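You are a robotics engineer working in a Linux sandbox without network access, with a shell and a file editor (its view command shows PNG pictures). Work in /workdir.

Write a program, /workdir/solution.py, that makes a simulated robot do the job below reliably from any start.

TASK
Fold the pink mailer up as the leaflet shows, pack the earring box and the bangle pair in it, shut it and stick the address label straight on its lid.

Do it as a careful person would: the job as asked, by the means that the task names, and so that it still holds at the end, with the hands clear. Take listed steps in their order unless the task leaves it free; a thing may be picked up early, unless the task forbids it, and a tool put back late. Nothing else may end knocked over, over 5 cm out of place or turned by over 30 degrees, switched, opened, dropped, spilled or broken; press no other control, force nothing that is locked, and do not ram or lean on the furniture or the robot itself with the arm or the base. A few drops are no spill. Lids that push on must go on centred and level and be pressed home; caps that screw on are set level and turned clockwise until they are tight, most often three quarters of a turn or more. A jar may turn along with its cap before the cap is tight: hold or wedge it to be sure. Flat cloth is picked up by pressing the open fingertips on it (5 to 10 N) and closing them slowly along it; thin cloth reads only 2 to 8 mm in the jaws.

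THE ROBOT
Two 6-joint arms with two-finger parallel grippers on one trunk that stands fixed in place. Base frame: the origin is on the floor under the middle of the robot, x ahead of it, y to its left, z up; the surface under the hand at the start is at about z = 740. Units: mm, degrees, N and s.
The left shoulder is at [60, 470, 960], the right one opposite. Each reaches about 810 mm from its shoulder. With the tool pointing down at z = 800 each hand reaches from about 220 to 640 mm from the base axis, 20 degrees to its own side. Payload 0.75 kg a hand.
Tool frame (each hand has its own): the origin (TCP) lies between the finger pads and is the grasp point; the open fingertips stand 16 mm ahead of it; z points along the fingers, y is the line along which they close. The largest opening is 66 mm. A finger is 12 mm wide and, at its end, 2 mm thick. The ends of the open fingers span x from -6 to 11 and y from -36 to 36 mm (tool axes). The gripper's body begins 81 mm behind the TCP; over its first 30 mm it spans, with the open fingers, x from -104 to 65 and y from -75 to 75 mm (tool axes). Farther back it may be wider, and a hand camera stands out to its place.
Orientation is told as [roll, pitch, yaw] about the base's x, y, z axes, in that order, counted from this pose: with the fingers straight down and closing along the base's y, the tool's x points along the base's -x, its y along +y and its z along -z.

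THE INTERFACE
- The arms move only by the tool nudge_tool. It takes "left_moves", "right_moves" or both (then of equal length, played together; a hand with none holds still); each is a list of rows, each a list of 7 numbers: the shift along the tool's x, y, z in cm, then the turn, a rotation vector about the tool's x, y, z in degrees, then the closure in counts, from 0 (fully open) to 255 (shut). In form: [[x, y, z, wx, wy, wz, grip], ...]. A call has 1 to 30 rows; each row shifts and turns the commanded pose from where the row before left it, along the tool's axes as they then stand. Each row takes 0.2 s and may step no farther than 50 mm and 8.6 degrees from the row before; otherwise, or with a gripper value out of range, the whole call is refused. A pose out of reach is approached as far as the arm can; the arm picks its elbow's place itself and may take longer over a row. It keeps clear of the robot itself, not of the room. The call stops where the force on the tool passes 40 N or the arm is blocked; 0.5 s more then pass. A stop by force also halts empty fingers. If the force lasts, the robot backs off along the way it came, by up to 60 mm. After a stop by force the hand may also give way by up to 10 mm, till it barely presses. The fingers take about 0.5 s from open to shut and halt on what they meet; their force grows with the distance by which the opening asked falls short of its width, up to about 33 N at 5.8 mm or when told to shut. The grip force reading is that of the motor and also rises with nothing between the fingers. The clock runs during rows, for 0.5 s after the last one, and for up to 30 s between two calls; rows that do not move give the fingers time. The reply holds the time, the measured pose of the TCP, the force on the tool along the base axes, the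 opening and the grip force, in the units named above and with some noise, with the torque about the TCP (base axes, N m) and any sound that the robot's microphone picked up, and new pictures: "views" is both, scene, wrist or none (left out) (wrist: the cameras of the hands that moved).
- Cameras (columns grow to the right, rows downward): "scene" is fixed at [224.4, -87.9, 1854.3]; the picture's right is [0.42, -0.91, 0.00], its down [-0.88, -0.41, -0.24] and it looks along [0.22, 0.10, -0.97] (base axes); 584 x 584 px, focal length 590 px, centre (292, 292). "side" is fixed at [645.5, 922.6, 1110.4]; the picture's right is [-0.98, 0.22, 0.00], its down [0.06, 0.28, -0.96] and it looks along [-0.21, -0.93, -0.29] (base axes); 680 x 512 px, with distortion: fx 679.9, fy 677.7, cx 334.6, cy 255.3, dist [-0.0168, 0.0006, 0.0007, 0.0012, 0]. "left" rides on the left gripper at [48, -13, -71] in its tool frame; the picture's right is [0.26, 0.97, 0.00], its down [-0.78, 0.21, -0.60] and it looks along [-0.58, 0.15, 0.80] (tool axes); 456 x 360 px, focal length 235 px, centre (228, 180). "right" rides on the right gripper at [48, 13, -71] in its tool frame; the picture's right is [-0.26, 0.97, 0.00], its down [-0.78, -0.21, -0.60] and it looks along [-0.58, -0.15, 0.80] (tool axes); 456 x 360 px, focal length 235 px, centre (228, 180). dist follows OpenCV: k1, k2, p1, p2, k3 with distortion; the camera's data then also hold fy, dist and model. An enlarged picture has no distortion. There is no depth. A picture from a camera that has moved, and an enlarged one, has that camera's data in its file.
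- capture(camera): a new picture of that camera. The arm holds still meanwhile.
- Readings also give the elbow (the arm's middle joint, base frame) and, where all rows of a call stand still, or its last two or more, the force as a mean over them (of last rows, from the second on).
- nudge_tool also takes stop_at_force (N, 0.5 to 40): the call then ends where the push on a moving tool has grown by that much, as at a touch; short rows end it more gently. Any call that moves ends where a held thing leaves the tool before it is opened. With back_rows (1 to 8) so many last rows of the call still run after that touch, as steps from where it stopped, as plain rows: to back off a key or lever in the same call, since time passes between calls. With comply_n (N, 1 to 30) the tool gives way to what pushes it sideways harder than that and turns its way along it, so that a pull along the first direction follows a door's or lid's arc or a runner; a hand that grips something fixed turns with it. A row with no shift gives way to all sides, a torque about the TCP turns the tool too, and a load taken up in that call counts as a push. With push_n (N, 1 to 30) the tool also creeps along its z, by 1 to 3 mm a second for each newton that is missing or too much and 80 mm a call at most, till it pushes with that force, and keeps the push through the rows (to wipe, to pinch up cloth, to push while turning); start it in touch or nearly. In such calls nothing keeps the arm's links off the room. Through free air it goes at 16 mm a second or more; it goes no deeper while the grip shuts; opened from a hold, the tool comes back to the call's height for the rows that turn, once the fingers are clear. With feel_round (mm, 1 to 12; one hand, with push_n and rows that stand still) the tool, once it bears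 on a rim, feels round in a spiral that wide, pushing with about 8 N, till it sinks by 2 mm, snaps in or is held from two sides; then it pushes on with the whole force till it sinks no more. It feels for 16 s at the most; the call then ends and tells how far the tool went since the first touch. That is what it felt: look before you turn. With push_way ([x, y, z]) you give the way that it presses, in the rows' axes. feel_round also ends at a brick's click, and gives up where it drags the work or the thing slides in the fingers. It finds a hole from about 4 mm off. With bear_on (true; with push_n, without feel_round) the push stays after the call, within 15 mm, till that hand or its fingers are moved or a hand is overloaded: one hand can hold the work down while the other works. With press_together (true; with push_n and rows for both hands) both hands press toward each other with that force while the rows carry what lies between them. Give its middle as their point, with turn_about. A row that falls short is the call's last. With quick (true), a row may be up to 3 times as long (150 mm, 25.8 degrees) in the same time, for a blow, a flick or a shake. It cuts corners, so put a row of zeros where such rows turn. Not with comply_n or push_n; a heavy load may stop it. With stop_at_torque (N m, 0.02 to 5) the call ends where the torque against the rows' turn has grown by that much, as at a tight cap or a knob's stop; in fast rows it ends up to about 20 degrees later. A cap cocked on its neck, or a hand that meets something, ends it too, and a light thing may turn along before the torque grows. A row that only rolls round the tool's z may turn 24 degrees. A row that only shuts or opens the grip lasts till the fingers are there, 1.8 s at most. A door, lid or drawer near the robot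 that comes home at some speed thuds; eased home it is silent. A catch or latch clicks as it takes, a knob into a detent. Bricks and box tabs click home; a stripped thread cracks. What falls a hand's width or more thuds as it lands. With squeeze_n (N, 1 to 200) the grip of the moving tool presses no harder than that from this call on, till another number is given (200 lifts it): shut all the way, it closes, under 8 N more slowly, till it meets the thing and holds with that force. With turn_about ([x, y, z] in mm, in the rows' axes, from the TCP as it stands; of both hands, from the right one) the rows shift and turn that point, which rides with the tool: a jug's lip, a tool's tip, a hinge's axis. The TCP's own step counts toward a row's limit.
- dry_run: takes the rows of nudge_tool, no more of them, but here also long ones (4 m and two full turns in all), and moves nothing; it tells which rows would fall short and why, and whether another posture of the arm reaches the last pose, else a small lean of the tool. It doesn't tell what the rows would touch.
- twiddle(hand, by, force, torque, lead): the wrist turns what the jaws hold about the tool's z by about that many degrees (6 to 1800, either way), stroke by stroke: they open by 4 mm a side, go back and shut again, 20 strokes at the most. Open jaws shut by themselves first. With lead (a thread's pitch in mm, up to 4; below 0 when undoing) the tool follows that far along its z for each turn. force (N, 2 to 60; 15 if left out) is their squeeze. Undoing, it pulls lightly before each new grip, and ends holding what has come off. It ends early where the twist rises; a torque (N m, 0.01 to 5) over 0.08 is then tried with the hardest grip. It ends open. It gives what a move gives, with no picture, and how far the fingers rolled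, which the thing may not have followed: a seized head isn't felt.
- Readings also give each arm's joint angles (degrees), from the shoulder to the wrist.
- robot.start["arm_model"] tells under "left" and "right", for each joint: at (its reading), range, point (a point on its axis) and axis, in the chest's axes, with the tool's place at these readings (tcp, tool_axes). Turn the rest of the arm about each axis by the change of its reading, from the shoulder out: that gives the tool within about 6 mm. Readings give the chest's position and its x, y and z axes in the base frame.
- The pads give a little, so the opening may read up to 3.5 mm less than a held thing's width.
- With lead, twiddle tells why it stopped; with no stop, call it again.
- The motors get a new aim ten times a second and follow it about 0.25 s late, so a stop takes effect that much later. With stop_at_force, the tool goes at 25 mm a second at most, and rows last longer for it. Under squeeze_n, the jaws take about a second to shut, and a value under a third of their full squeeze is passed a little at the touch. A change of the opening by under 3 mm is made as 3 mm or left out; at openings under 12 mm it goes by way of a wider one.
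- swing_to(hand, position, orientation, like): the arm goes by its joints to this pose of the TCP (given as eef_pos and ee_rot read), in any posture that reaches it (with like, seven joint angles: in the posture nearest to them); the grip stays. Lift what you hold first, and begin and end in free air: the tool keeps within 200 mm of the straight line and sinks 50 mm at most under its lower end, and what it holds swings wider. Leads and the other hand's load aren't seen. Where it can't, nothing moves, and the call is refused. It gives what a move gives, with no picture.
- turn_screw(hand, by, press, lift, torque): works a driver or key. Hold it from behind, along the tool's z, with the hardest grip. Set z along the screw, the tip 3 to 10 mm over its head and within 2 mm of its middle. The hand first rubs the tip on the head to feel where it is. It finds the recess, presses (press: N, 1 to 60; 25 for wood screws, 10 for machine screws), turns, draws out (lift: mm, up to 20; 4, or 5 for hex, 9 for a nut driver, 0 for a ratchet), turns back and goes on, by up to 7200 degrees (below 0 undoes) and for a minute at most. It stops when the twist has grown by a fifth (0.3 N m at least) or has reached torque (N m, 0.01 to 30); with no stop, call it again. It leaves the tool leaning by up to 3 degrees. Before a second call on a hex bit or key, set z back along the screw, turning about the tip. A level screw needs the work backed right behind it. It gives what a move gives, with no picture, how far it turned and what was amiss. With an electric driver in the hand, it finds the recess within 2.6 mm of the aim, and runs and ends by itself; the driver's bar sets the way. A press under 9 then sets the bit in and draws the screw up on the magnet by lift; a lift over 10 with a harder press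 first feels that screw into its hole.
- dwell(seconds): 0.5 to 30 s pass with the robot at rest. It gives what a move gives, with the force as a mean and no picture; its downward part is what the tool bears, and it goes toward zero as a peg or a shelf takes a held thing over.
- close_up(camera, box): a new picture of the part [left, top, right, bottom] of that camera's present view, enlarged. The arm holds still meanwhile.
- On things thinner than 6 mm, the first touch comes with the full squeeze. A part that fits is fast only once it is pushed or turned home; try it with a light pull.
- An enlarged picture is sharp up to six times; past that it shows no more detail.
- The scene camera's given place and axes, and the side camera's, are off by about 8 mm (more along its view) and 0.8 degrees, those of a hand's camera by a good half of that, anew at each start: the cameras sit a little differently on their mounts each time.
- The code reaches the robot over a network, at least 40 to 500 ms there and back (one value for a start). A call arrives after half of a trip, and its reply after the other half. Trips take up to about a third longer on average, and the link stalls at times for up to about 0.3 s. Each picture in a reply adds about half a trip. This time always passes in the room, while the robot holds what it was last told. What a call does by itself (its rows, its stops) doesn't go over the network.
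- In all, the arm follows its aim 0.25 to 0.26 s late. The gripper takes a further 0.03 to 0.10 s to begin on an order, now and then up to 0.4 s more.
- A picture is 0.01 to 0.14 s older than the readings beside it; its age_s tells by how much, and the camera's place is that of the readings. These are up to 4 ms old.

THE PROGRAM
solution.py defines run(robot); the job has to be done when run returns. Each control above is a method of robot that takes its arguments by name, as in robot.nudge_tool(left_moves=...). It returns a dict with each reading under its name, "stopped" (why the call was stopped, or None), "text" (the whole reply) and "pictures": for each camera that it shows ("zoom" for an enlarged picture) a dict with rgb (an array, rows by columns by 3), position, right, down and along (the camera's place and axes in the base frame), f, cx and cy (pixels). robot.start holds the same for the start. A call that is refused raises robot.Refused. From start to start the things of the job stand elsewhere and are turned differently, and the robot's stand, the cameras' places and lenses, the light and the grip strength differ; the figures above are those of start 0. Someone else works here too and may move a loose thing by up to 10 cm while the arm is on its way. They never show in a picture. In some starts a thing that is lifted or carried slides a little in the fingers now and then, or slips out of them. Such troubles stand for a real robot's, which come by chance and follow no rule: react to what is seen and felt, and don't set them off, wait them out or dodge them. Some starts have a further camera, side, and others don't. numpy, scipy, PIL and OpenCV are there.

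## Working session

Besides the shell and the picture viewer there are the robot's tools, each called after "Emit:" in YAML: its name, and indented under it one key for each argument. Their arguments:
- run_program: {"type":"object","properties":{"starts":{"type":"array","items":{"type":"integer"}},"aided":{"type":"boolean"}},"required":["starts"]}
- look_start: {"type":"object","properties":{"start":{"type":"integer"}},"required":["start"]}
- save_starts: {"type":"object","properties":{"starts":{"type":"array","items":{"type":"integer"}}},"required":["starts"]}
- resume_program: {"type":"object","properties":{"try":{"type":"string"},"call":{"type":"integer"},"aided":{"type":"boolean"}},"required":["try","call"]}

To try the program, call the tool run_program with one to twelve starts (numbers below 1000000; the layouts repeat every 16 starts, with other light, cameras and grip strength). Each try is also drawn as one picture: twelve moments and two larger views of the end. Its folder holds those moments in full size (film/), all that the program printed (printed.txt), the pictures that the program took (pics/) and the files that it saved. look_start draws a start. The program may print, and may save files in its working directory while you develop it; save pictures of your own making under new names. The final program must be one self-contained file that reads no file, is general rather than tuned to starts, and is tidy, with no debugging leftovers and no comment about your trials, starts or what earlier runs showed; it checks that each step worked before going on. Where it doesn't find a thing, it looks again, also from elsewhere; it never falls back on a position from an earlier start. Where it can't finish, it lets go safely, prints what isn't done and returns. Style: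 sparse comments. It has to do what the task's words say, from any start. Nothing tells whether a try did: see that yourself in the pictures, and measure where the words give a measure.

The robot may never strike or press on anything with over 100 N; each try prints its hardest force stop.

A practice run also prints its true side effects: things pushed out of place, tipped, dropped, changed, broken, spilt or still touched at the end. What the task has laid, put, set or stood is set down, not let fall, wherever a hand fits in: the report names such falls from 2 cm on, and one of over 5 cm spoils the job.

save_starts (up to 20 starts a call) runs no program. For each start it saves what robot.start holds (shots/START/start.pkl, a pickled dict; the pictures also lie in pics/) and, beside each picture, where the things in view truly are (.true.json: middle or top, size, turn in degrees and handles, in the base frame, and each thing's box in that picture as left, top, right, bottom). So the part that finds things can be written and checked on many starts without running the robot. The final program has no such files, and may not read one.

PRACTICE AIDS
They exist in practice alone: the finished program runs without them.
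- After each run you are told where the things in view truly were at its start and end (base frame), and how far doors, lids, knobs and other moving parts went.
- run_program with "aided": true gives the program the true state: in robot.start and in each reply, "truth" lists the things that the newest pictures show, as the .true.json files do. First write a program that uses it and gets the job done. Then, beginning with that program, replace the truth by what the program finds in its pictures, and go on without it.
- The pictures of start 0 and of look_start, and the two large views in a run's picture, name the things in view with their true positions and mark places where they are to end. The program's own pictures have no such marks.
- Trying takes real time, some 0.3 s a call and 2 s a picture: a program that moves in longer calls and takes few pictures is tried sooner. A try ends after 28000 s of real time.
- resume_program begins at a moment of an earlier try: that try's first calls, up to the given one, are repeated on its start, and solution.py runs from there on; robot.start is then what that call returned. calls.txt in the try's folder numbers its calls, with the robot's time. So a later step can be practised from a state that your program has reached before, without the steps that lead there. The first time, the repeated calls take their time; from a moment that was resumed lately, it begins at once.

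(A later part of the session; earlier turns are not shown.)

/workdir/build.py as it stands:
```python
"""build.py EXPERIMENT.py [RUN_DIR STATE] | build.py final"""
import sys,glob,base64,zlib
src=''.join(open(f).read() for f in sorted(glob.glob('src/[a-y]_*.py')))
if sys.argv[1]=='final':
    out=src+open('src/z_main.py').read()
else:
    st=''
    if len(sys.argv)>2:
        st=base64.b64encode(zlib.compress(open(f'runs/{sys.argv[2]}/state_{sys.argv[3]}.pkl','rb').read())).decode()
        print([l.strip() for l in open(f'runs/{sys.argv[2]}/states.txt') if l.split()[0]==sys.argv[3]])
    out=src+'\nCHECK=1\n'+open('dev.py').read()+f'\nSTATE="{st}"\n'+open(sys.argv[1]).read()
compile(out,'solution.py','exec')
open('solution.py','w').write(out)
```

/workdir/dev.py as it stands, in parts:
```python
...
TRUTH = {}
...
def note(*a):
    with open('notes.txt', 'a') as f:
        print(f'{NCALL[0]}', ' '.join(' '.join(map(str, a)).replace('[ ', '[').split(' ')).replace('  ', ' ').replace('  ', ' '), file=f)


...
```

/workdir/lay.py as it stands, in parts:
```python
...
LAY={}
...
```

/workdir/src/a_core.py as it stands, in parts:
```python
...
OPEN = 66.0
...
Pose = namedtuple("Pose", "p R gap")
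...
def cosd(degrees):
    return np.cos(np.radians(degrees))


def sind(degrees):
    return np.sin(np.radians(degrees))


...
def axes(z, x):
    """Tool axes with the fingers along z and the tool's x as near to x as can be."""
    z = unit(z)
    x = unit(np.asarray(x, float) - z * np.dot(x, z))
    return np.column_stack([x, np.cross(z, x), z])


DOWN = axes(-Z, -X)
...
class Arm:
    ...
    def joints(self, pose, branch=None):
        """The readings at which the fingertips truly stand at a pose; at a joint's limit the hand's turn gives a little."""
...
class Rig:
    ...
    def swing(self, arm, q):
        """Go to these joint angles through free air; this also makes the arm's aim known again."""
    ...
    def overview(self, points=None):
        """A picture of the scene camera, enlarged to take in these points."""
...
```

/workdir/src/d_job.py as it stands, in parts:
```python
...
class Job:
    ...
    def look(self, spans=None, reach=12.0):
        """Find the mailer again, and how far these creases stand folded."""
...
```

```bash
cd /workdir; cat dev.py; echo ------; cat x/e20.py; echo ------; cat x/e25.py; echo ------; cat x/e26.py; echo -----; cat off.py; echo -----; cat lay.py; cat sh2.sh
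```

```text
# ================= development layer
import re, pickle, io, base64, zlib, sys, traceback, time
np.set_printoptions(precision=1, suppress=True, linewidth=200)
LOG = []
NCALL = [0]
TRUTH = {}
SEEN = {}
_call = Rig.call


def _logged(self, name, **k):
    NCALL[0] += 1
    try:
        r = _call(self, name, **k)
    except Exception as e:
        LOG.append(dict(n=NCALL[0], name=name, refused=str(e)))
        raise
    e = dict(n=NCALL[0], name=name, args=k, reply={a: b for a, b in r.items() if a != 'pictures'},
             here={a.name: tuple(a.here) for a in self.arms}, goal={a.name: tuple(a.goal) for a in self.arms},
             q={a.name: a.q.copy() for a in self.arms}, qc={a.name: a.solve(*a.aim, a.q[4]) for a in self.arms}, cams={})
    for c, pic in (r.get('pictures') or {}).items():
        cam = Camera.of(pic)
        if c in ('left', 'right'):
            cam = getattr(self, c).camera(pic)
        elif c == 'scene' or k.get('camera') == 'scene':
            cam = cam._replace(R=self.scene.R, p=self.scene.p)
        e['cams'][c] = tuple(cam._replace(rgb=None))
    tr = r.get('truth')
    if tr and r.get('pictures'):
        for t in (tr['things'] if isinstance(tr, dict) else tr):
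            TRUTH[t['name']] = dict(t, n=NCALL[0])
    LOG.append(e)
    snd = [l for l in r.get('text', '').split('\n') if re.search('sound|click|thud|hear|stopp', l, re.I)]
    if snd:
        note('  SOUND', snd)
    return r


Rig.call = _logged
SHORT = {'front wall': 'F', 'back wall': 'B', 'lid': 'lid', 'tuck flap': 'tuck'}
for _s in ('left', 'right'):
    for _a, _b in [('outer wall', 'o'), ('wall top', 't'), ('inner wall', 'i'), ('front ear', 'fe'), ('back ear', 'be'), ('lid wing', 'w')]:
        SHORT[f'{_s} {_a}'] = _s[0].upper() + _b


def note(*a):
    with open('notes.txt', 'a') as f:
        print(f'{NCALL[0]}', ' '.join(' '.join(map(str, a)).replace('[ ', '[').split(' ')).replace('  ', ' ').replace('  ', ' '), file=f)


def arms_note(job, tag=''):
    out = []
    for a in job.rig.arms:
        if job.mailer is not None and norm(job.mailer.own(a.here.p)) < 330 and norm(a.here.p - SEEN.get(a.name, 0)) + abs(a.width - SEEN.get(a.name + 'w', 0)) > 0.7:
            SEEN[a.name], SEEN[a.name + 'w'] = a.here.p, a.width
            out.append(f'{a.name[0].upper()} {job.mailer.own(a.here.p)} miss {a.miss @ job.mailer.R} w {a.width} F {np.round(a.force @ job.mailer.R).astype(int)}')
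    snd = [l for l in LOG[-1].get('reply', {}).get('text', '').split('\n') if l and not l.startswith(('left_', 'right_', 'chest', 't:')) and 'joints allow' not in l] if LOG else ''
    note(tag, ' | '.join(out), snd or '')


def peek(job, tag='', cams=()):
    n0 = NCALL[0]
    arms_note(job, tag)
    if not cams or not PEEK[0]:
        return
    for c in cams:
        if c == 'side' and job.side_pic is None:
            c = 'scene'
        if c == 'side':
            cam = Camera.of(job.side_pic)
            px = cam.project(job.mailer.at([0, 20, 50]))
            h = 170 * cam.f / norm(cam.p - job.mailer.at([0, 0, 0]))
            x0, y0 = np.clip(px[0] - 1.2 * h, 0, 680 - 2.4 * h), np.clip(px[1] - .9 * h, 0, 512 - 1.8 * h)
            job.rig.call('close_up', camera='side', box=[int(x0), int(y0), int(x0 + 2.4 * h), int(y0 + 1.8 * h)])
        elif not isinstance(c, str):
            job.rig.overview(job.mailer.at(c))
        elif c == 'scene':
            job.rig.overview(job.mailer.at([[-220, -120, 0], [220, -120, 0], [-150, 200, 0], [150, 200, 0]]))
        else:
            job.rig.call('capture', camera=c)
    truth_note(job, n0)


PEEK = [True]


def seen(job, spans, fitting):
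    m = job.mailer
    note(f'look {m.x:.0f} {m.y:.0f} {m.yaw:.1f} n={len(fitting)}', ' '.join(f'{nm(k)}={m.folds[k]:.0f}' for k in spans or ()))
    truth_note(job, NCALL[0] - 1)


def nm(k): return {'front':'F','back':'B'}.get(k,k) if isinstance(k,str) else ('R' if k[1]>0 else 'L')+''.join(w[0] for w in k[0].split())


def truth_note(job, n0):
    if not TRUTH:
        return
    s = ' '.join(f"{SHORT.get(k[12:], k[12:])}={v['now']:.0f}" for k, v in sorted(TRUTH.items()) if v['n'] > n0 and 'now' in v and abs(v['now']) >= 1)
    m = TRUTH.get('pink mailer')
    note('   truth:', s, '|', m and m['n'] > n0 and f"{job.mailer.own(m['centre'])} {wrap(m['yaw'] - job.mailer.yaw):.0f} {m.get('tilt')}")


class _P(pickle.Pickler):
    def persistent_id(self, o):
        if isinstance(o, type) and globals().get(o.__name__) is o and o.__module__ == Job.__module__:
            return 'c:' + o.__name__
        if o is ROBOT[0]:
            return 'robot'
        if isinstance(o, np.ndarray) and o.ndim == 3 and o.dtype == np.uint8 and o.size > 1e5:
            return 'img:%d,%d,%d' % o.shape


class _U(pickle.Unpickler):
    def persistent_load(self, i):
        if i == 'robot':
            return ROBOT[0]
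        if i.startswith('img:'):
            return np.zeros([int(v) for v in i[4:].split(',')], np.uint8)
        return globals()[i[2:]]


ROBOT = [None]


def checkpoint(job, name):
    b = io.BytesIO()
    job.rig.heard = ''
    _P(b).dump((NCALL[0], job))
    open(f'state_{name}.pkl', 'wb').write(b.getvalue())
    open('states.txt', 'a').write(f'{name} {NCALL[0]}\n')


Job.peek, Job.seen, Job.mark = peek, seen, checkpoint


def run(robot):
    ROBOT[0] = robot
    try:
        if STATE:
            NCALL[0], job = _U(io.BytesIO(zlib.decompress(base64.b64decode(STATE)))).load()
        else:
            job = Job(Rig(robot))
            job.side_pic = robot.start['pictures'].get('side')
        try:
            experiment(job)
        finally:
            checkpoint(job, 'end')
    except Exception:
        note(traceback.format_exc())
        print(traceback.format_exc()[-600:])
    finally:
        pickle.dump(LOG, open('log.pkl', 'wb'))


def _hexa(a, b, step=9):
    """surface points of the solid between two rectangles (x0,x1,y0,y1,z)"""
    a, b = np.array(a, float), np.array(b, float); out = []
    n = int(abs(a[4] - b[4]) / step) + 2
    for k, t in enumerate(np.linspace(0, 1, n)):
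        x0, x1, y0, y1, z = a + t * (b - a)
        xs, ys = np.linspace(x0, x1, int(abs(x1 - x0) / step) + 2), np.linspace(y0, y1, int(abs(y1 - y0) / step) + 2)
        out += [(x, y, z) for i, x in enumerate(xs) for j, y in enumerate(ys) if k in (0, n - 1) or i in (0, len(xs) - 1) or j in (0, len(ys) - 1)]
    return np.array(out)


_FINGER = np.vstack([_hexa((-1.5, 8.5, 0, 2.4, 16), (-28, 22, 4.5, 27, -43), 5), _hexa((-28, 22, 4.5, 27, -43), (-20, 20, 5, 27, -81))])
_BODY = {s: dict(rail=_hexa((-38, 38, -75, 75, -81), (-38, 38, -75, 75, -112)), body=_hexa((-35, 35, -40, 40, -112), (-30, 30, -30, 30, -225), 14),
                 d405=np.vstack([_hexa((-108, -66, -22, 22, -81), (-116, -70, -22, 22, -130)), _hexa((-66, -30, -15, 15, -105), (-66, -30, -15, 15, -150))]),
                 cam=_hexa((42, 65, -13 * s - 12, -13 * s + 12, -64), (42, 65, -13 * s - 12, -13 * s + 12, -92))) for s in (1, -1)}


def hand_parts(arm, pose):
    f = _FINGER + [0, pose.gap / 2, 0]
    parts = dict(_BODY[arm.side], fingers=np.vstack([f, f * [1, -1, 1]]))
    return {k: (v - TIP) @ pose.R.T + pose.p for k, v in parts.items()}


def clearance(job, poses):
    from scipy.spatial import cKDTree
    P = {a: hand_parts(a, p) for a, p in poses.items()}
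    out = {}
    for a, parts in P.items():
        body = np.vstack([v for k, v in parts.items() if k != 'fingers'])
        out['table ' + a.name] = body[:, 2].min() - TABLE
        out['plate ' + a.name] = np.maximum(body[:, 0] - 178, body[:, 2] - 834).min()
    A, B = [np.vstack(list(p.values())) for p in P.values()]
    out['hands'] = cKDTree(A).query(B)[0].min()
    return out


_play = Rig.play


def _checked(self, tracks, **k):
    worst = {}
    n = max(map(len, tracks.values()))
    for i in list(range(0, n, 3)) + [n - 1]:
        poses = {a: a.pose_at(*tracks[a][min(i, len(tracks[a]) - 1)]) if a in tracks and norm(a.miss) < 5 else a.here for a in self.arms}
        for key, v in clearance(None, poses).items():
            worst[key] = min(worst.get(key, 1e9), v)
    bad = {k: round(v) for k, v in worst.items() if v < (20 if k == 'hands' else 8)}
    if bad:
        note('  TIGHT', bad)
    return _play(self, tracks, **k)


if 'CHECK' in globals():
    Rig.play = _checked
------
def true_room(job):
    T={t['name']:t for t in job.rig.robot.start['truth']} if not isinstance(job.rig.robot.start['truth'],dict) else {t['name']:t for t in job.rig.robot.start['truth']['things']}
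    T=T|TRUTH
    b,g,l=T['earring box'],T['bangle pair'],T['address label']; mid=(np.array(b['centre'])+g['centre'])/2
    def ring(m,x0,x1,y0,y1):
        c=m.at([[x0,y0,0],[x1,y0,0],[x1,y1,0],[x0,y1,0]]); return np.vstack([np.linspace(a,b,12) for a,b in zip(c,np.roll(c,-1,0))])
    job.board=ring(Mailer(mid[0],mid[1],g['yaw']),-60,60,-100,100); job.feeder=ring(Mailer(*l['centre'][:2],l['yaw']),-60,60,-5,113); job.goods=np.array([b['centre'],g['centre']])
def experiment(job):
    L,R=job.hands
    job.survey(); note('sights',len(job.sights),job.rig.left.offset,job.rig.right.offset); job.sights=None; true_room(job); job.mark('survey')
    job.drag(305,job.lane(305,-20,242,234)); job.mark('placed')
    job.raise_wall('back'); job.mark('back')
    job.drag(360,job.lane(360,-20,242,234)); job.mark('placed2')
    job.raise_wall('front'); job.mark('front')
    R.hold_front(); job.peek('held')
    L.fold_ear(1); L.fold_ear(-1); L.withdraw(0); job.look({'back':(65,100),('back ear',-1):(40,130),('front ear',-1):(40,130)}); job.mark('ears')
    L.nudge_back_wall(); job.peek('nudged',('side',))
    note('held',L.lift_side()); job.peek('lifted',('side',)); job.mark('lifted')
    L.roll_side(); job.peek('end',('side','scene'))
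------
def experiment(job):
    L,R=job.hands
    job.mailer=job.mailer.folded({'back':90,('back ear',1):99})
    note(R.lift_side()); job.peek('lifted',('side',)); job.mark('liftedr'); ok=R.roll_side(); note('rolled',ok)
    if not ok: return
    L.let_go(); job.mailer=job.mailer.folded({('outer',1):90,('top',1):80,('inner',1):100,('back ear',1):90,('front ear',1):90}); job.look({'back':(80,95),'lid':(-15,15)}); job.mark('right')
    L.hold_side(); job.peek('hold',('side',)); R.fold_wing(); L.let_go(); job.mailer=job.mailer.folded({('wing',1):90})
    job.look({'back':(80,100),'lid':(-20,40),('wing',1):(30,130)}); job.mark('wingr')
    R.hold_side(); note('tuck',L.crease_tuck()); job.mailer=job.mailer.folded({'tuck':55}); job.look({'back':(80,100),'lid':(-20,60),'tuck':(0,100)}); job.mark('tuck')
    L.fold_wing(); job.mailer=job.mailer.folded({('wing',-1):90}); job.look({'back':(80,100),'lid':(-20,60),'tuck':(0,100),('wing',-1):(30,130)}); job.mark('wingl')
------
def experiment(job):
    L,R=job.hands
    job.mailer=job.mailer.folded({'back':89.5,'lid':-1})
    L.tuck_in(); R.let_go(); job.mailer=job.mailer.folded({'lid':88,'tuck':92}); job.look({'lid':(40,100)}); job.peek('end',('side',))
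-----
import glob,json
exec(''.join(open(f).read() for f in sorted(glob.glob('/workdir/src/[a-y]_*.py')))+open('/workdir/dev.py').read())
from PIL import Image
def state(run,name='end'):
    ROBOT[0]=object()
    return _U(open(f'/workdir/runs/{run}/state_{name}.pkl','rb')).load()[1]
def log(run): return pickle.load(open(f'/workdir/runs/{run}/log.pkl','rb'))
def shots(run):
    """(log entry, camera name, Camera with rgb) for the pictures that the program took"""
    L=log(run); files=sorted(f for f in glob.glob(f'/workdir/runs/{run}/pics/*.png') if '/000_' not in f)
    out=[(e,c,Camera(*v)) for e in L if 'cams' in e for c,v in e['cams'].items()]
    files=files[len(files)-len(out):]
    return [(e,c,cam._replace(rgb=np.array(Image.open(f).convert('RGB')))) for (e,c,cam),f in zip(out,files)]
def save(name,rgb): Image.fromarray(np.uint8(np.clip(np.nan_to_num(rgb),0,255))).save(name)
KEY={'front wall':'front','back wall':'back','lid':'lid','tuck flap':'tuck'}
for _n,_s in (('left',-1),('right',1)):
    for _a,_b in [('outer wall','outer'),('wall top','top'),('inner wall','inner'),('front ear','front ear'),('back ear','back ear'),('lid wing','wing')]: KEY[f'{_n} {_a}']=(_b,_s)
def true_folds(e): return {KEY[t['name'][12:]]:t['now'] for t in e['reply'].get('truth') or [] if t['name'][12:] in KEY and 'now' in t}
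def true_thing(e,name): return next((t for t in e['reply'].get('truth') or [] if t['name']==name),None)
def nm(k): return {'front':'F','back':'B'}.get(k,k) if isinstance(k,str) else ('R' if k[1]>0 else 'L')+''.join(w[0] for w in k[0].split())
def draw(cam,m,fit=(),k=1):
    im=cv2.resize(cam.rgb,None,fx=k,fy=k); sh=m.showing(cam.p); px=cam.project(m.edges(cam.p)[0])*k
    for i in np.flatnonzero(sh): cv2.circle(im,tuple(np.int32((px[i]-.5)*8)),10,(0,255,0) if i in fit else (0,0,255),-1,cv2.LINE_AA,3)
    return im
def tile(ims,cols,size=None,name='a.png'):
    if size: ims=[cv2.resize(i,None,fx=size/max(i.shape),fy=size/max(i.shape),interpolation=cv2.INTER_AREA) for i in ims]
    h=max(i.shape[0] for i in ims); w=max(i.shape[1] for i in ims); W=np.zeros((h*((len(ims)-1)//cols+1),w*cols,3),np.uint8)
    for n,i in enumerate(ims): W[h*(n//cols):h*(n//cols)+i.shape[0],w*(n%cols):w*(n%cols)+i.shape[1]]=i
    save(name,W)
-----
from off import *
import collections
LAY={}
for s in range(16):
    T={}
    for f in glob.glob(f'shots/{s}/pics/*.true.json'):
        for t in json.load(open(f))['things']: T[t['name']]=t
    LAY[s]=T
if __name__=='__main__':
    print(collections.Counter(k for T in LAY.values() for k in T if not k.startswith('pink')))
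    W=np.full((4*210,4*300,3),255,np.uint8)
    for s,T in LAY.items():
        ox,oy=(s%4)*300+150,(s//4)*210+205
        px=lambda P:np.int32([(ox-p[1]/4,oy-(p[0]-50)/3.6/1.11) for p in P])
        m=T['pink mailer']; M=Mailer(m['centre'][0],m['centre'][1],m['yaw'])
        for *_,o in PANELS.values(): cv2.polylines(W,[px(M.at(np.c_[o,0*o[:,0]]))],True,(230,60,150))
        for k,t in T.items():
            if 'size' in t and 'centre' in t and not k.startswith('pink'):
                B=Mailer(*t['centre'][:2],t['yaw']); a,b=t['size'][0]/2,t['size'][1]/2
                cv2.polylines(W,[px(B.at([[a,b,0],[-a,b,0],[-a,-b,0],[a,-b,0]]))],True,(0,0,0))
        cv2.line(W,tuple(px([(177,550)])[0]),tuple(px([(177,-550)])[0]),(0,0,255)); cv2.line(W,tuple(px([(177,0)])[0]),tuple(px([(700,0)])[0]),(200,200,200))
        cv2.putText(W,str(s),(ox-140,oy-180),0,.5,(0,0,0))
        print(s,*[f"{k[:7]} {T[k]['centre'][0]:.0f},{T[k]['centre'][1]:.0f},{T[k]['yaw']:.0f} |" for k in ('pink mailer','order board','earring box','bangle pair','address label') if k in T])
    save('a.png',W)
#!/bin/bash
./show.sh "$@" | sed -E 's/ (Lbe|Lfe|Rbe|Rfe|Lo|Ro|F)=(89|90|91)//g; s/ (Li|Ri)=(9[6-9]|100)//g; s/ (Lt|Rt)=8[0-4]//g' | cut -c1-210
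```

```bash
cd /workdir; cat mock.py; echo ------; cat t1.py; echo ------; cat geo.py
```

```text
"""kinematic dry run of the job's steps on all layouts"""
from lay import *
import sys
def rect(c,yaw,x0,x1,y0,y1): return Mailer(c[0],c[1],yaw).at([[x0,y0,0],[x1,y0,0],[x1,y1,0],[x0,y1,0]])
def boxes(T):
    b,g,l=T['earring box'],T['bangle pair'],T['address label']
    mid=(np.array(b['centre'])+g['centre'])/2
    return dict(board=(Mailer(mid[0],mid[1],g['yaw']),(-60,60,-100,100,11)),box=(Mailer(*b['centre'][:2],b['yaw']),(-25,25,-25,25,30)),
      bangle=(Mailer(*g['centre'][:2],g['yaw']),(-31,31,-31,31,32)),feeder=(Mailer(*l['centre'][:2],l['yaw']),(-60,60,-5,113,75)),label=(Mailer(*l['centre'][:2],l['yaw']),(-25,25,-35,35,76)))
def corners(B): m,(x0,x1,y0,y1,_)=B; return m.at([[x0,y0,0],[x1,y0,0],[x1,y1,0],[x0,y1,0]])
class MockRig(Rig):
    def setup(self,T): self.B=boxes(T); self.worst={}; self.t=0; self.phase=''; self.trace=[]; self.skip=set(); return self
    def call(self,name,**k): self.t+=k.get('seconds',0.5); return {}
    def rec(self,k,v):
        if v<self.worst.get((self.phase,k),1e9): self.worst[self.phase,k]=v
    def check(self,qs,moving):
        poses={a:a.pose_at(*qs[a]) for a in self.arms}
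        for k,v in clearance(None,poses).items(): self.rec(k,v-(10 if k=='hands' else 0))
        for a in moving:
            q=qs[a][0]; lim=np.minimum(q-a.LOW,a.HIGH-q); self.rec(f'{a.name} J{lim.argmin()+1}',lim.min()+7.5); self.rec(f'{a.name} sing',abs(q[4]))
            self.rec(f'{a.name} reach',(q[2]-11.3)/2)
            P=np.vstack(list(hand_parts(a,poses[a]).values()))
            for k,(m,(x0,x1,y0,y1,h)) in self.B.items():
                if k in self.skip: continue
                u=m.own(P); self.rec(f'{a.name} {k}',np.max([x0-u[:,0],u[:,0]-x1,y0-u[:,1],u[:,1]-y1,u[:,2]-h],0).min())
    def swing(self,arm,q):
        self.t+=4; self.swings=getattr(self,'swings',0)+1; g=arm.goal.gap
        arm.q=q; arm.restart(q); arm.goal=arm.pose_at(q,g)
    def play(self,tracks,**o):
        self.heard+='click'; n=max(map(len,tracks.values())); self.t+=0.2*n+0.7*((n+29)//30)
        for i in list(range(0,n,2))+[n-1]:
            qs={a:tracks[a][min(i,len(tracks[a])-1)] if a in tracks else (a.q_goal,a.goal.gap) for a in self.arms}
            self.check(qs,tracks); self.trace.append((self.phase,{a.name:a.pose_at(*qs[a]) for a in tracks}))
        for a,tr in tracks.items():
            for (q0,_),(q1,_) in zip([(a.q_goal,0)]+tr,tr): self.rec(f'{a.name} jump',25-abs(q1-q0).max())
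            a.q=a.q_goal=tr[-1][0]; a.goal=a.pose_at(*tr[-1]); a.width=max(tr[-1][1],1.9)
def mock(n):
    S=pickle.load(open(f'shots/{n}/start.pkl','rb'))
    class R: start=S
    T=LAY[n]; rig=MockRig(R()).setup(T); job=Job(rig); m=T['pink mailer']; job.mailer=Mailer(*m['centre'][:2],m['yaw'])
    job.look=lambda *a,**k: job.mailer.folds; job.peek=job.mark=lambda *a,**k: None
    for a in rig.arms: rig.swing(a,a.joints(job.parked(a)))
    ring=lambda c: np.vstack([np.linspace(a,b,12) for a,b in zip(c,np.roll(c,-1,0))])
    job.feeder,job.board=ring(corners(rig.B['feeder'])),ring(corners(rig.B['board'])); job.goods=np.array([T[k]['centre'] for k in ('earring box','bangle pair')])
    return job
def report(job,lim=12):
    out={}
    for (ph,k),v in job.rig.worst.items():
        if v<lim: out.setdefault(ph,[]).append(f'{k}={v:.0f}')
    return ' | '.join(f'{p}: '+', '.join(v).replace('left','L').replace('right','R') for p,v in out.items())
------
from mock import *
for n in (map(int,sys.argv[1:]) if sys.argv[1:] else range(16)):
    job=mock(n); rig=job.rig; L,R=job.hands; ys=[]
    try:
        rig.phase='drag'; ys.append(job.lane(305,-20,242,234)); job.drag(305,ys[-1])
        rig.phase='back'; job.raise_wall('back')
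        rig.phase='drag2'; ys.append(job.lane(360,-20,242,234)); job.drag(360,ys[-1])
        rig.phase='front'; job.raise_wall('front')
        for H,O in ((L,R),(R,L)):
            t=H.arm.name[0]
            rig.phase='side'+t; job.fold_side(H,O); ys.append(job.mailer.y)
        t0=rig.t
        rig.phase='wingr'; L.hold_side(); R.fold_wing(); L.let_go()
        rig.phase='tuck'; R.hold_side(); L.crease_tuck()
        rig.phase='wingl'; L.fold_wing()
        rig.phase='in'; L.tuck_in()
        rig.phase='press'; L.press_lid(); R.let_go()
    except Trouble as e: print('TROUBLE',rig.phase,e,[f.line[:90] for f in traceback.extract_tb(sys.exc_info()[2])[1:3]])
    print(n,np.round(ys),f't={rig.t:.0f} sw={rig.swings}',report(job,9))
------
from off import *
from off import _hexa

from scipy.ndimage import distance_transform_edt as edt
import itertools
_S=pickle.load(open('/workdir/shots/3/start.pkl','rb'))
class _R: start=_S
def nominal(x=360,y=0,yaw=-90):
    j=Job(Rig(_R())); j.mailer=Mailer(x,y,yaw); return j
FIELD={}
for k,(_,_,_,o) in PANELS.items():
    c=np.zeros((700,800),np.uint8); cv2.fillPoly(c,[np.int32(np.round((o+[400,270])*16))],1,shift=4); FIELD[k]=edt(1-c)-edt(c)
F3=np.vstack([_hexa((-1.5, 8.5, 0, 2.4, 16), (-28, 22, 4.5, 27, -43), 3), _hexa((-28, 22, 4.5, 27, -43), (-20, 20, 5, 27, -81),4)])
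def _fine(s):
    return dict(rail=_hexa((-38, 38, -75, 75, -81), (-38, 38, -75, 75, -112),5), body=_hexa((-35, 35, -40, 40, -112), (-30, 30, -30, 30, -225), 8),
      d405=np.vstack([_hexa((-108, -66, -22, 22, -81), (-116, -70, -22, 22, -130),5), _hexa((-66, -30, -15, 15, -105), (-66, -30, -15, 15, -150),5)]),
      cam=_hexa((42, 65, -13 * s - 12, -13 * s + 12, -64), (42, 65, -13 * s - 12, -13 * s + 12, -92),4))
B3={s:_fine(s) for s in (1,-1)}
def parts(arm,pose):
    f=F3+[0,pose.gap/2,0]; f=np.vstack([f,f*[1,-1,1]])
    P=dict(B3[arm.side],tip=f[f[:,2]>0],fing=f[f[:,2]<=0])
    return {k:(v-TIP)@pose.R.T+pose.p for k,v in P.items()}
def gaps(job,arm,pose,folds={},skip=()):
    m=job.mailer; M=Mailer(m.x,m.y,m.yaw,folds); fr=dict(zip(PANELS,zip(*M.frames()))); out={}
    for part,v in parts(arm,pose).items():
        if part!='tip': out[part,'table']=v[:,2].min()-TABLE
        out[part,'plate']=np.maximum(v[:,0]-178,v[:,2]-834).min()
        for k in PANELS:
            R,p=fr[k]; u=(v-p)@R
            j=np.clip(np.round(u[:,0]+400).astype(int),0,799); i=np.clip(np.round(u[:,1]+270).astype(int),0,699)
            d2=FIELD[k][i,j]; dz=abs(u[:,2]-1.45)-1.45
            d=np.hypot(np.maximum(d2,0),np.maximum(dz,0)).min()
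            near=(d2<0)&(dz<1.2)
            if near.any() and (u[d2<0,2].min()<0) and (u[d2<0,2].max()>2.9): d=d2[near].min()
            out[part,nm(k)]=d
    return {k:v for k,v in out.items() if k not in skip and k[0] not in skip and k[1] not in skip}
def rep(job,arm,pose,folds={},lim=10,skip=(),tag='',near=None):
    try:
        q=arm.solve(pose.p-pose.R@TIP,pose.R,arm.q_goal if near is None else near); arm.q_goal=q
    except Trouble: q=np.full(6,999)
    g=gaps(job,arm,pose,folds,skip)
    print(tag,np.round(q).astype(int),' '.join(f'{a}:{b}={v:.0f}' for (a,b),v in sorted(g.items(),key=lambda t:t[1]) if v<lim))
```

```bash
cd /workdir; cat t10.py; echo -----; cat t11.py; echo ----; ls shots; ls shots/4 shots/4/pics; python3 - <<'E'
from lay import *
for k in ('earring box','bangle pair','address label'): print(LAY[4][k])
print(LAY[4].keys())
E
```

```text
from geo import *
for k in (1,-1):
  for y in (-95,-20,40,80):
    j=nominal(360,y); H=j.left; arm=H.arm; out=[]
    for (x,z,e) in [(196,61,74),(150,75,66),(118,78,58),(78,84,58),(76,58,60),(75,43,66),(68,37,75),(80,13,90)]:
        P=H.pose([x,-22,z],slope(e),spin(slope(e),k*0.55*(90-e))@Y)
        out.append(np.round(arm.solve(P.p-P.R@TIP,P.R,1)[3:]).astype(int))
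    print(k,y,*out,np.round(P.R[:,0],2))
-----
from lay import *
ims=[]; im2=[]
for n in range(16):
    S=pickle.load(open(f'shots/{n}/start.pkl','rb')); cam=Camera.of(S['pictures']['scene']); T=LAY[n]
    l=np.array(T['address label']['centre']); g=(np.array(T['earring box']['centre'])+T['bangle pair']['centre'])/2
    ims.append(from_above(cam,cam.rgb.astype(np.float32),815,l[:2]-[70,100],(200,200),1.0))
    im2.append(from_above(cam,cam.rgb.astype(np.float32),770,g[:2]-130,(200,200),1.3))
tile([np.uint8(np.nan_to_num(i)) for i in ims+im2],8)
print(LAY[4]['address label'],LAY[4]['earring box'],LAY[4]['bangle pair'],sep='\n')
----
0
1
10
11
12
13
14
15
2
3
4
5
6
7
8
9
shots/4:
pics
start.pkl

shots/4/pics:
000_left.json
000_left.png
000_left.true.json
000_right.json
000_right.png
000_right.true.json
000_scene.json
000_scene.png
000_scene.true.json
000_side.json
000_side.png
000_side.true.json
{'name': 'earring box', 'centre': [342.0, 339.0, 760.0], 'size': [50.0, 50.0, 19.0], 'yaw': 7.0, 'tilt': 0, 'foot_top_z': [751.0, 770.0], 'box': [346, 116, 392, 150]}
{'name': 'bangle pair', 'centre': [344.0, 234.0, 761.0], 'size': [63.0, 63.0, 21.0], 'yaw': 1.0, 'tilt': 0, 'foot_top_z': [751.0, 772.0], 'box': [289, 101, 330, 143]}
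{'name': 'address label', 'centre': [310.0, -379.0, 815.0], 'size': [50.0, 70.0, 0.0], 'yaw': -73.0, 'tilt': 0, 'foot_top_z': [815.0, 816.0]}
dict_keys(['pink mailer', 'earring box', 'pink mailer inside', 'bangle pair', 'address label', 'pink mailer right back ear', 'pink mailer right outer wall', 'pink mailer right wall top', 'pink mailer right inner wall', 'pink mailer back wall', 'pink mailer right lid wing', 'pink mailer right front ear', 'pink mailer lid', 'pink mailer front wall', 'pink mailer left back ear', 'pink mailer left outer wall'])
```

View /workdir/a.png

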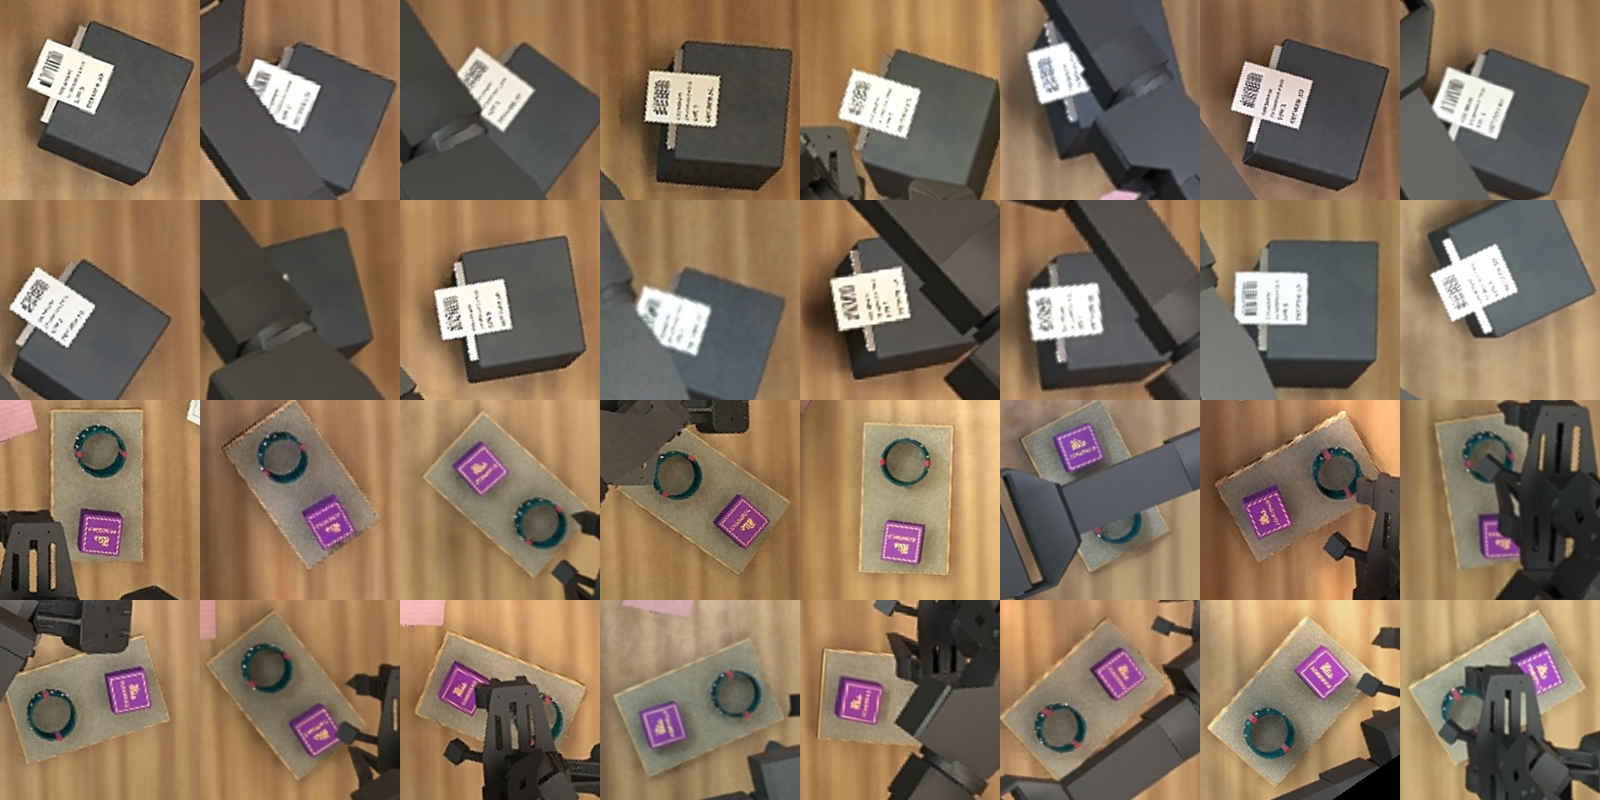

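```bash
cd /workdir; cat > x/e27.py <<'E'
def experiment(job):
    rig=job.rig
    for arm in rig.arms: rig.swing(arm, arm.joints(Pose(np.array([300.0, 500 * arm.side, 1000]), DOWN, OPEN)))
    rig.overview()
    b,g,l=[np.array(TRUTH[k]['centre']) for k in ('earring box','bangle pair','address label')]
    rig.overview([b-70,b+70,g-70,g+70]); rig.overview([l-80,l+80])
    R=axes([sind(16),0,-cosd(16)],X)
    def go(arm,p,R):
        try: rig.swing(arm,arm.joints(Pose(p,R,OPEN))); rig.look(arm)
        except Exception as e: note(e)
    go(rig.left,b+[-30,0,110],R); go(rig.left,g+[-15,-20,55],R)
    go(rig.right,l+[-20,0,90],DOWN)
E
python3 build.py x/e27.py
```

```text
(no output)
```

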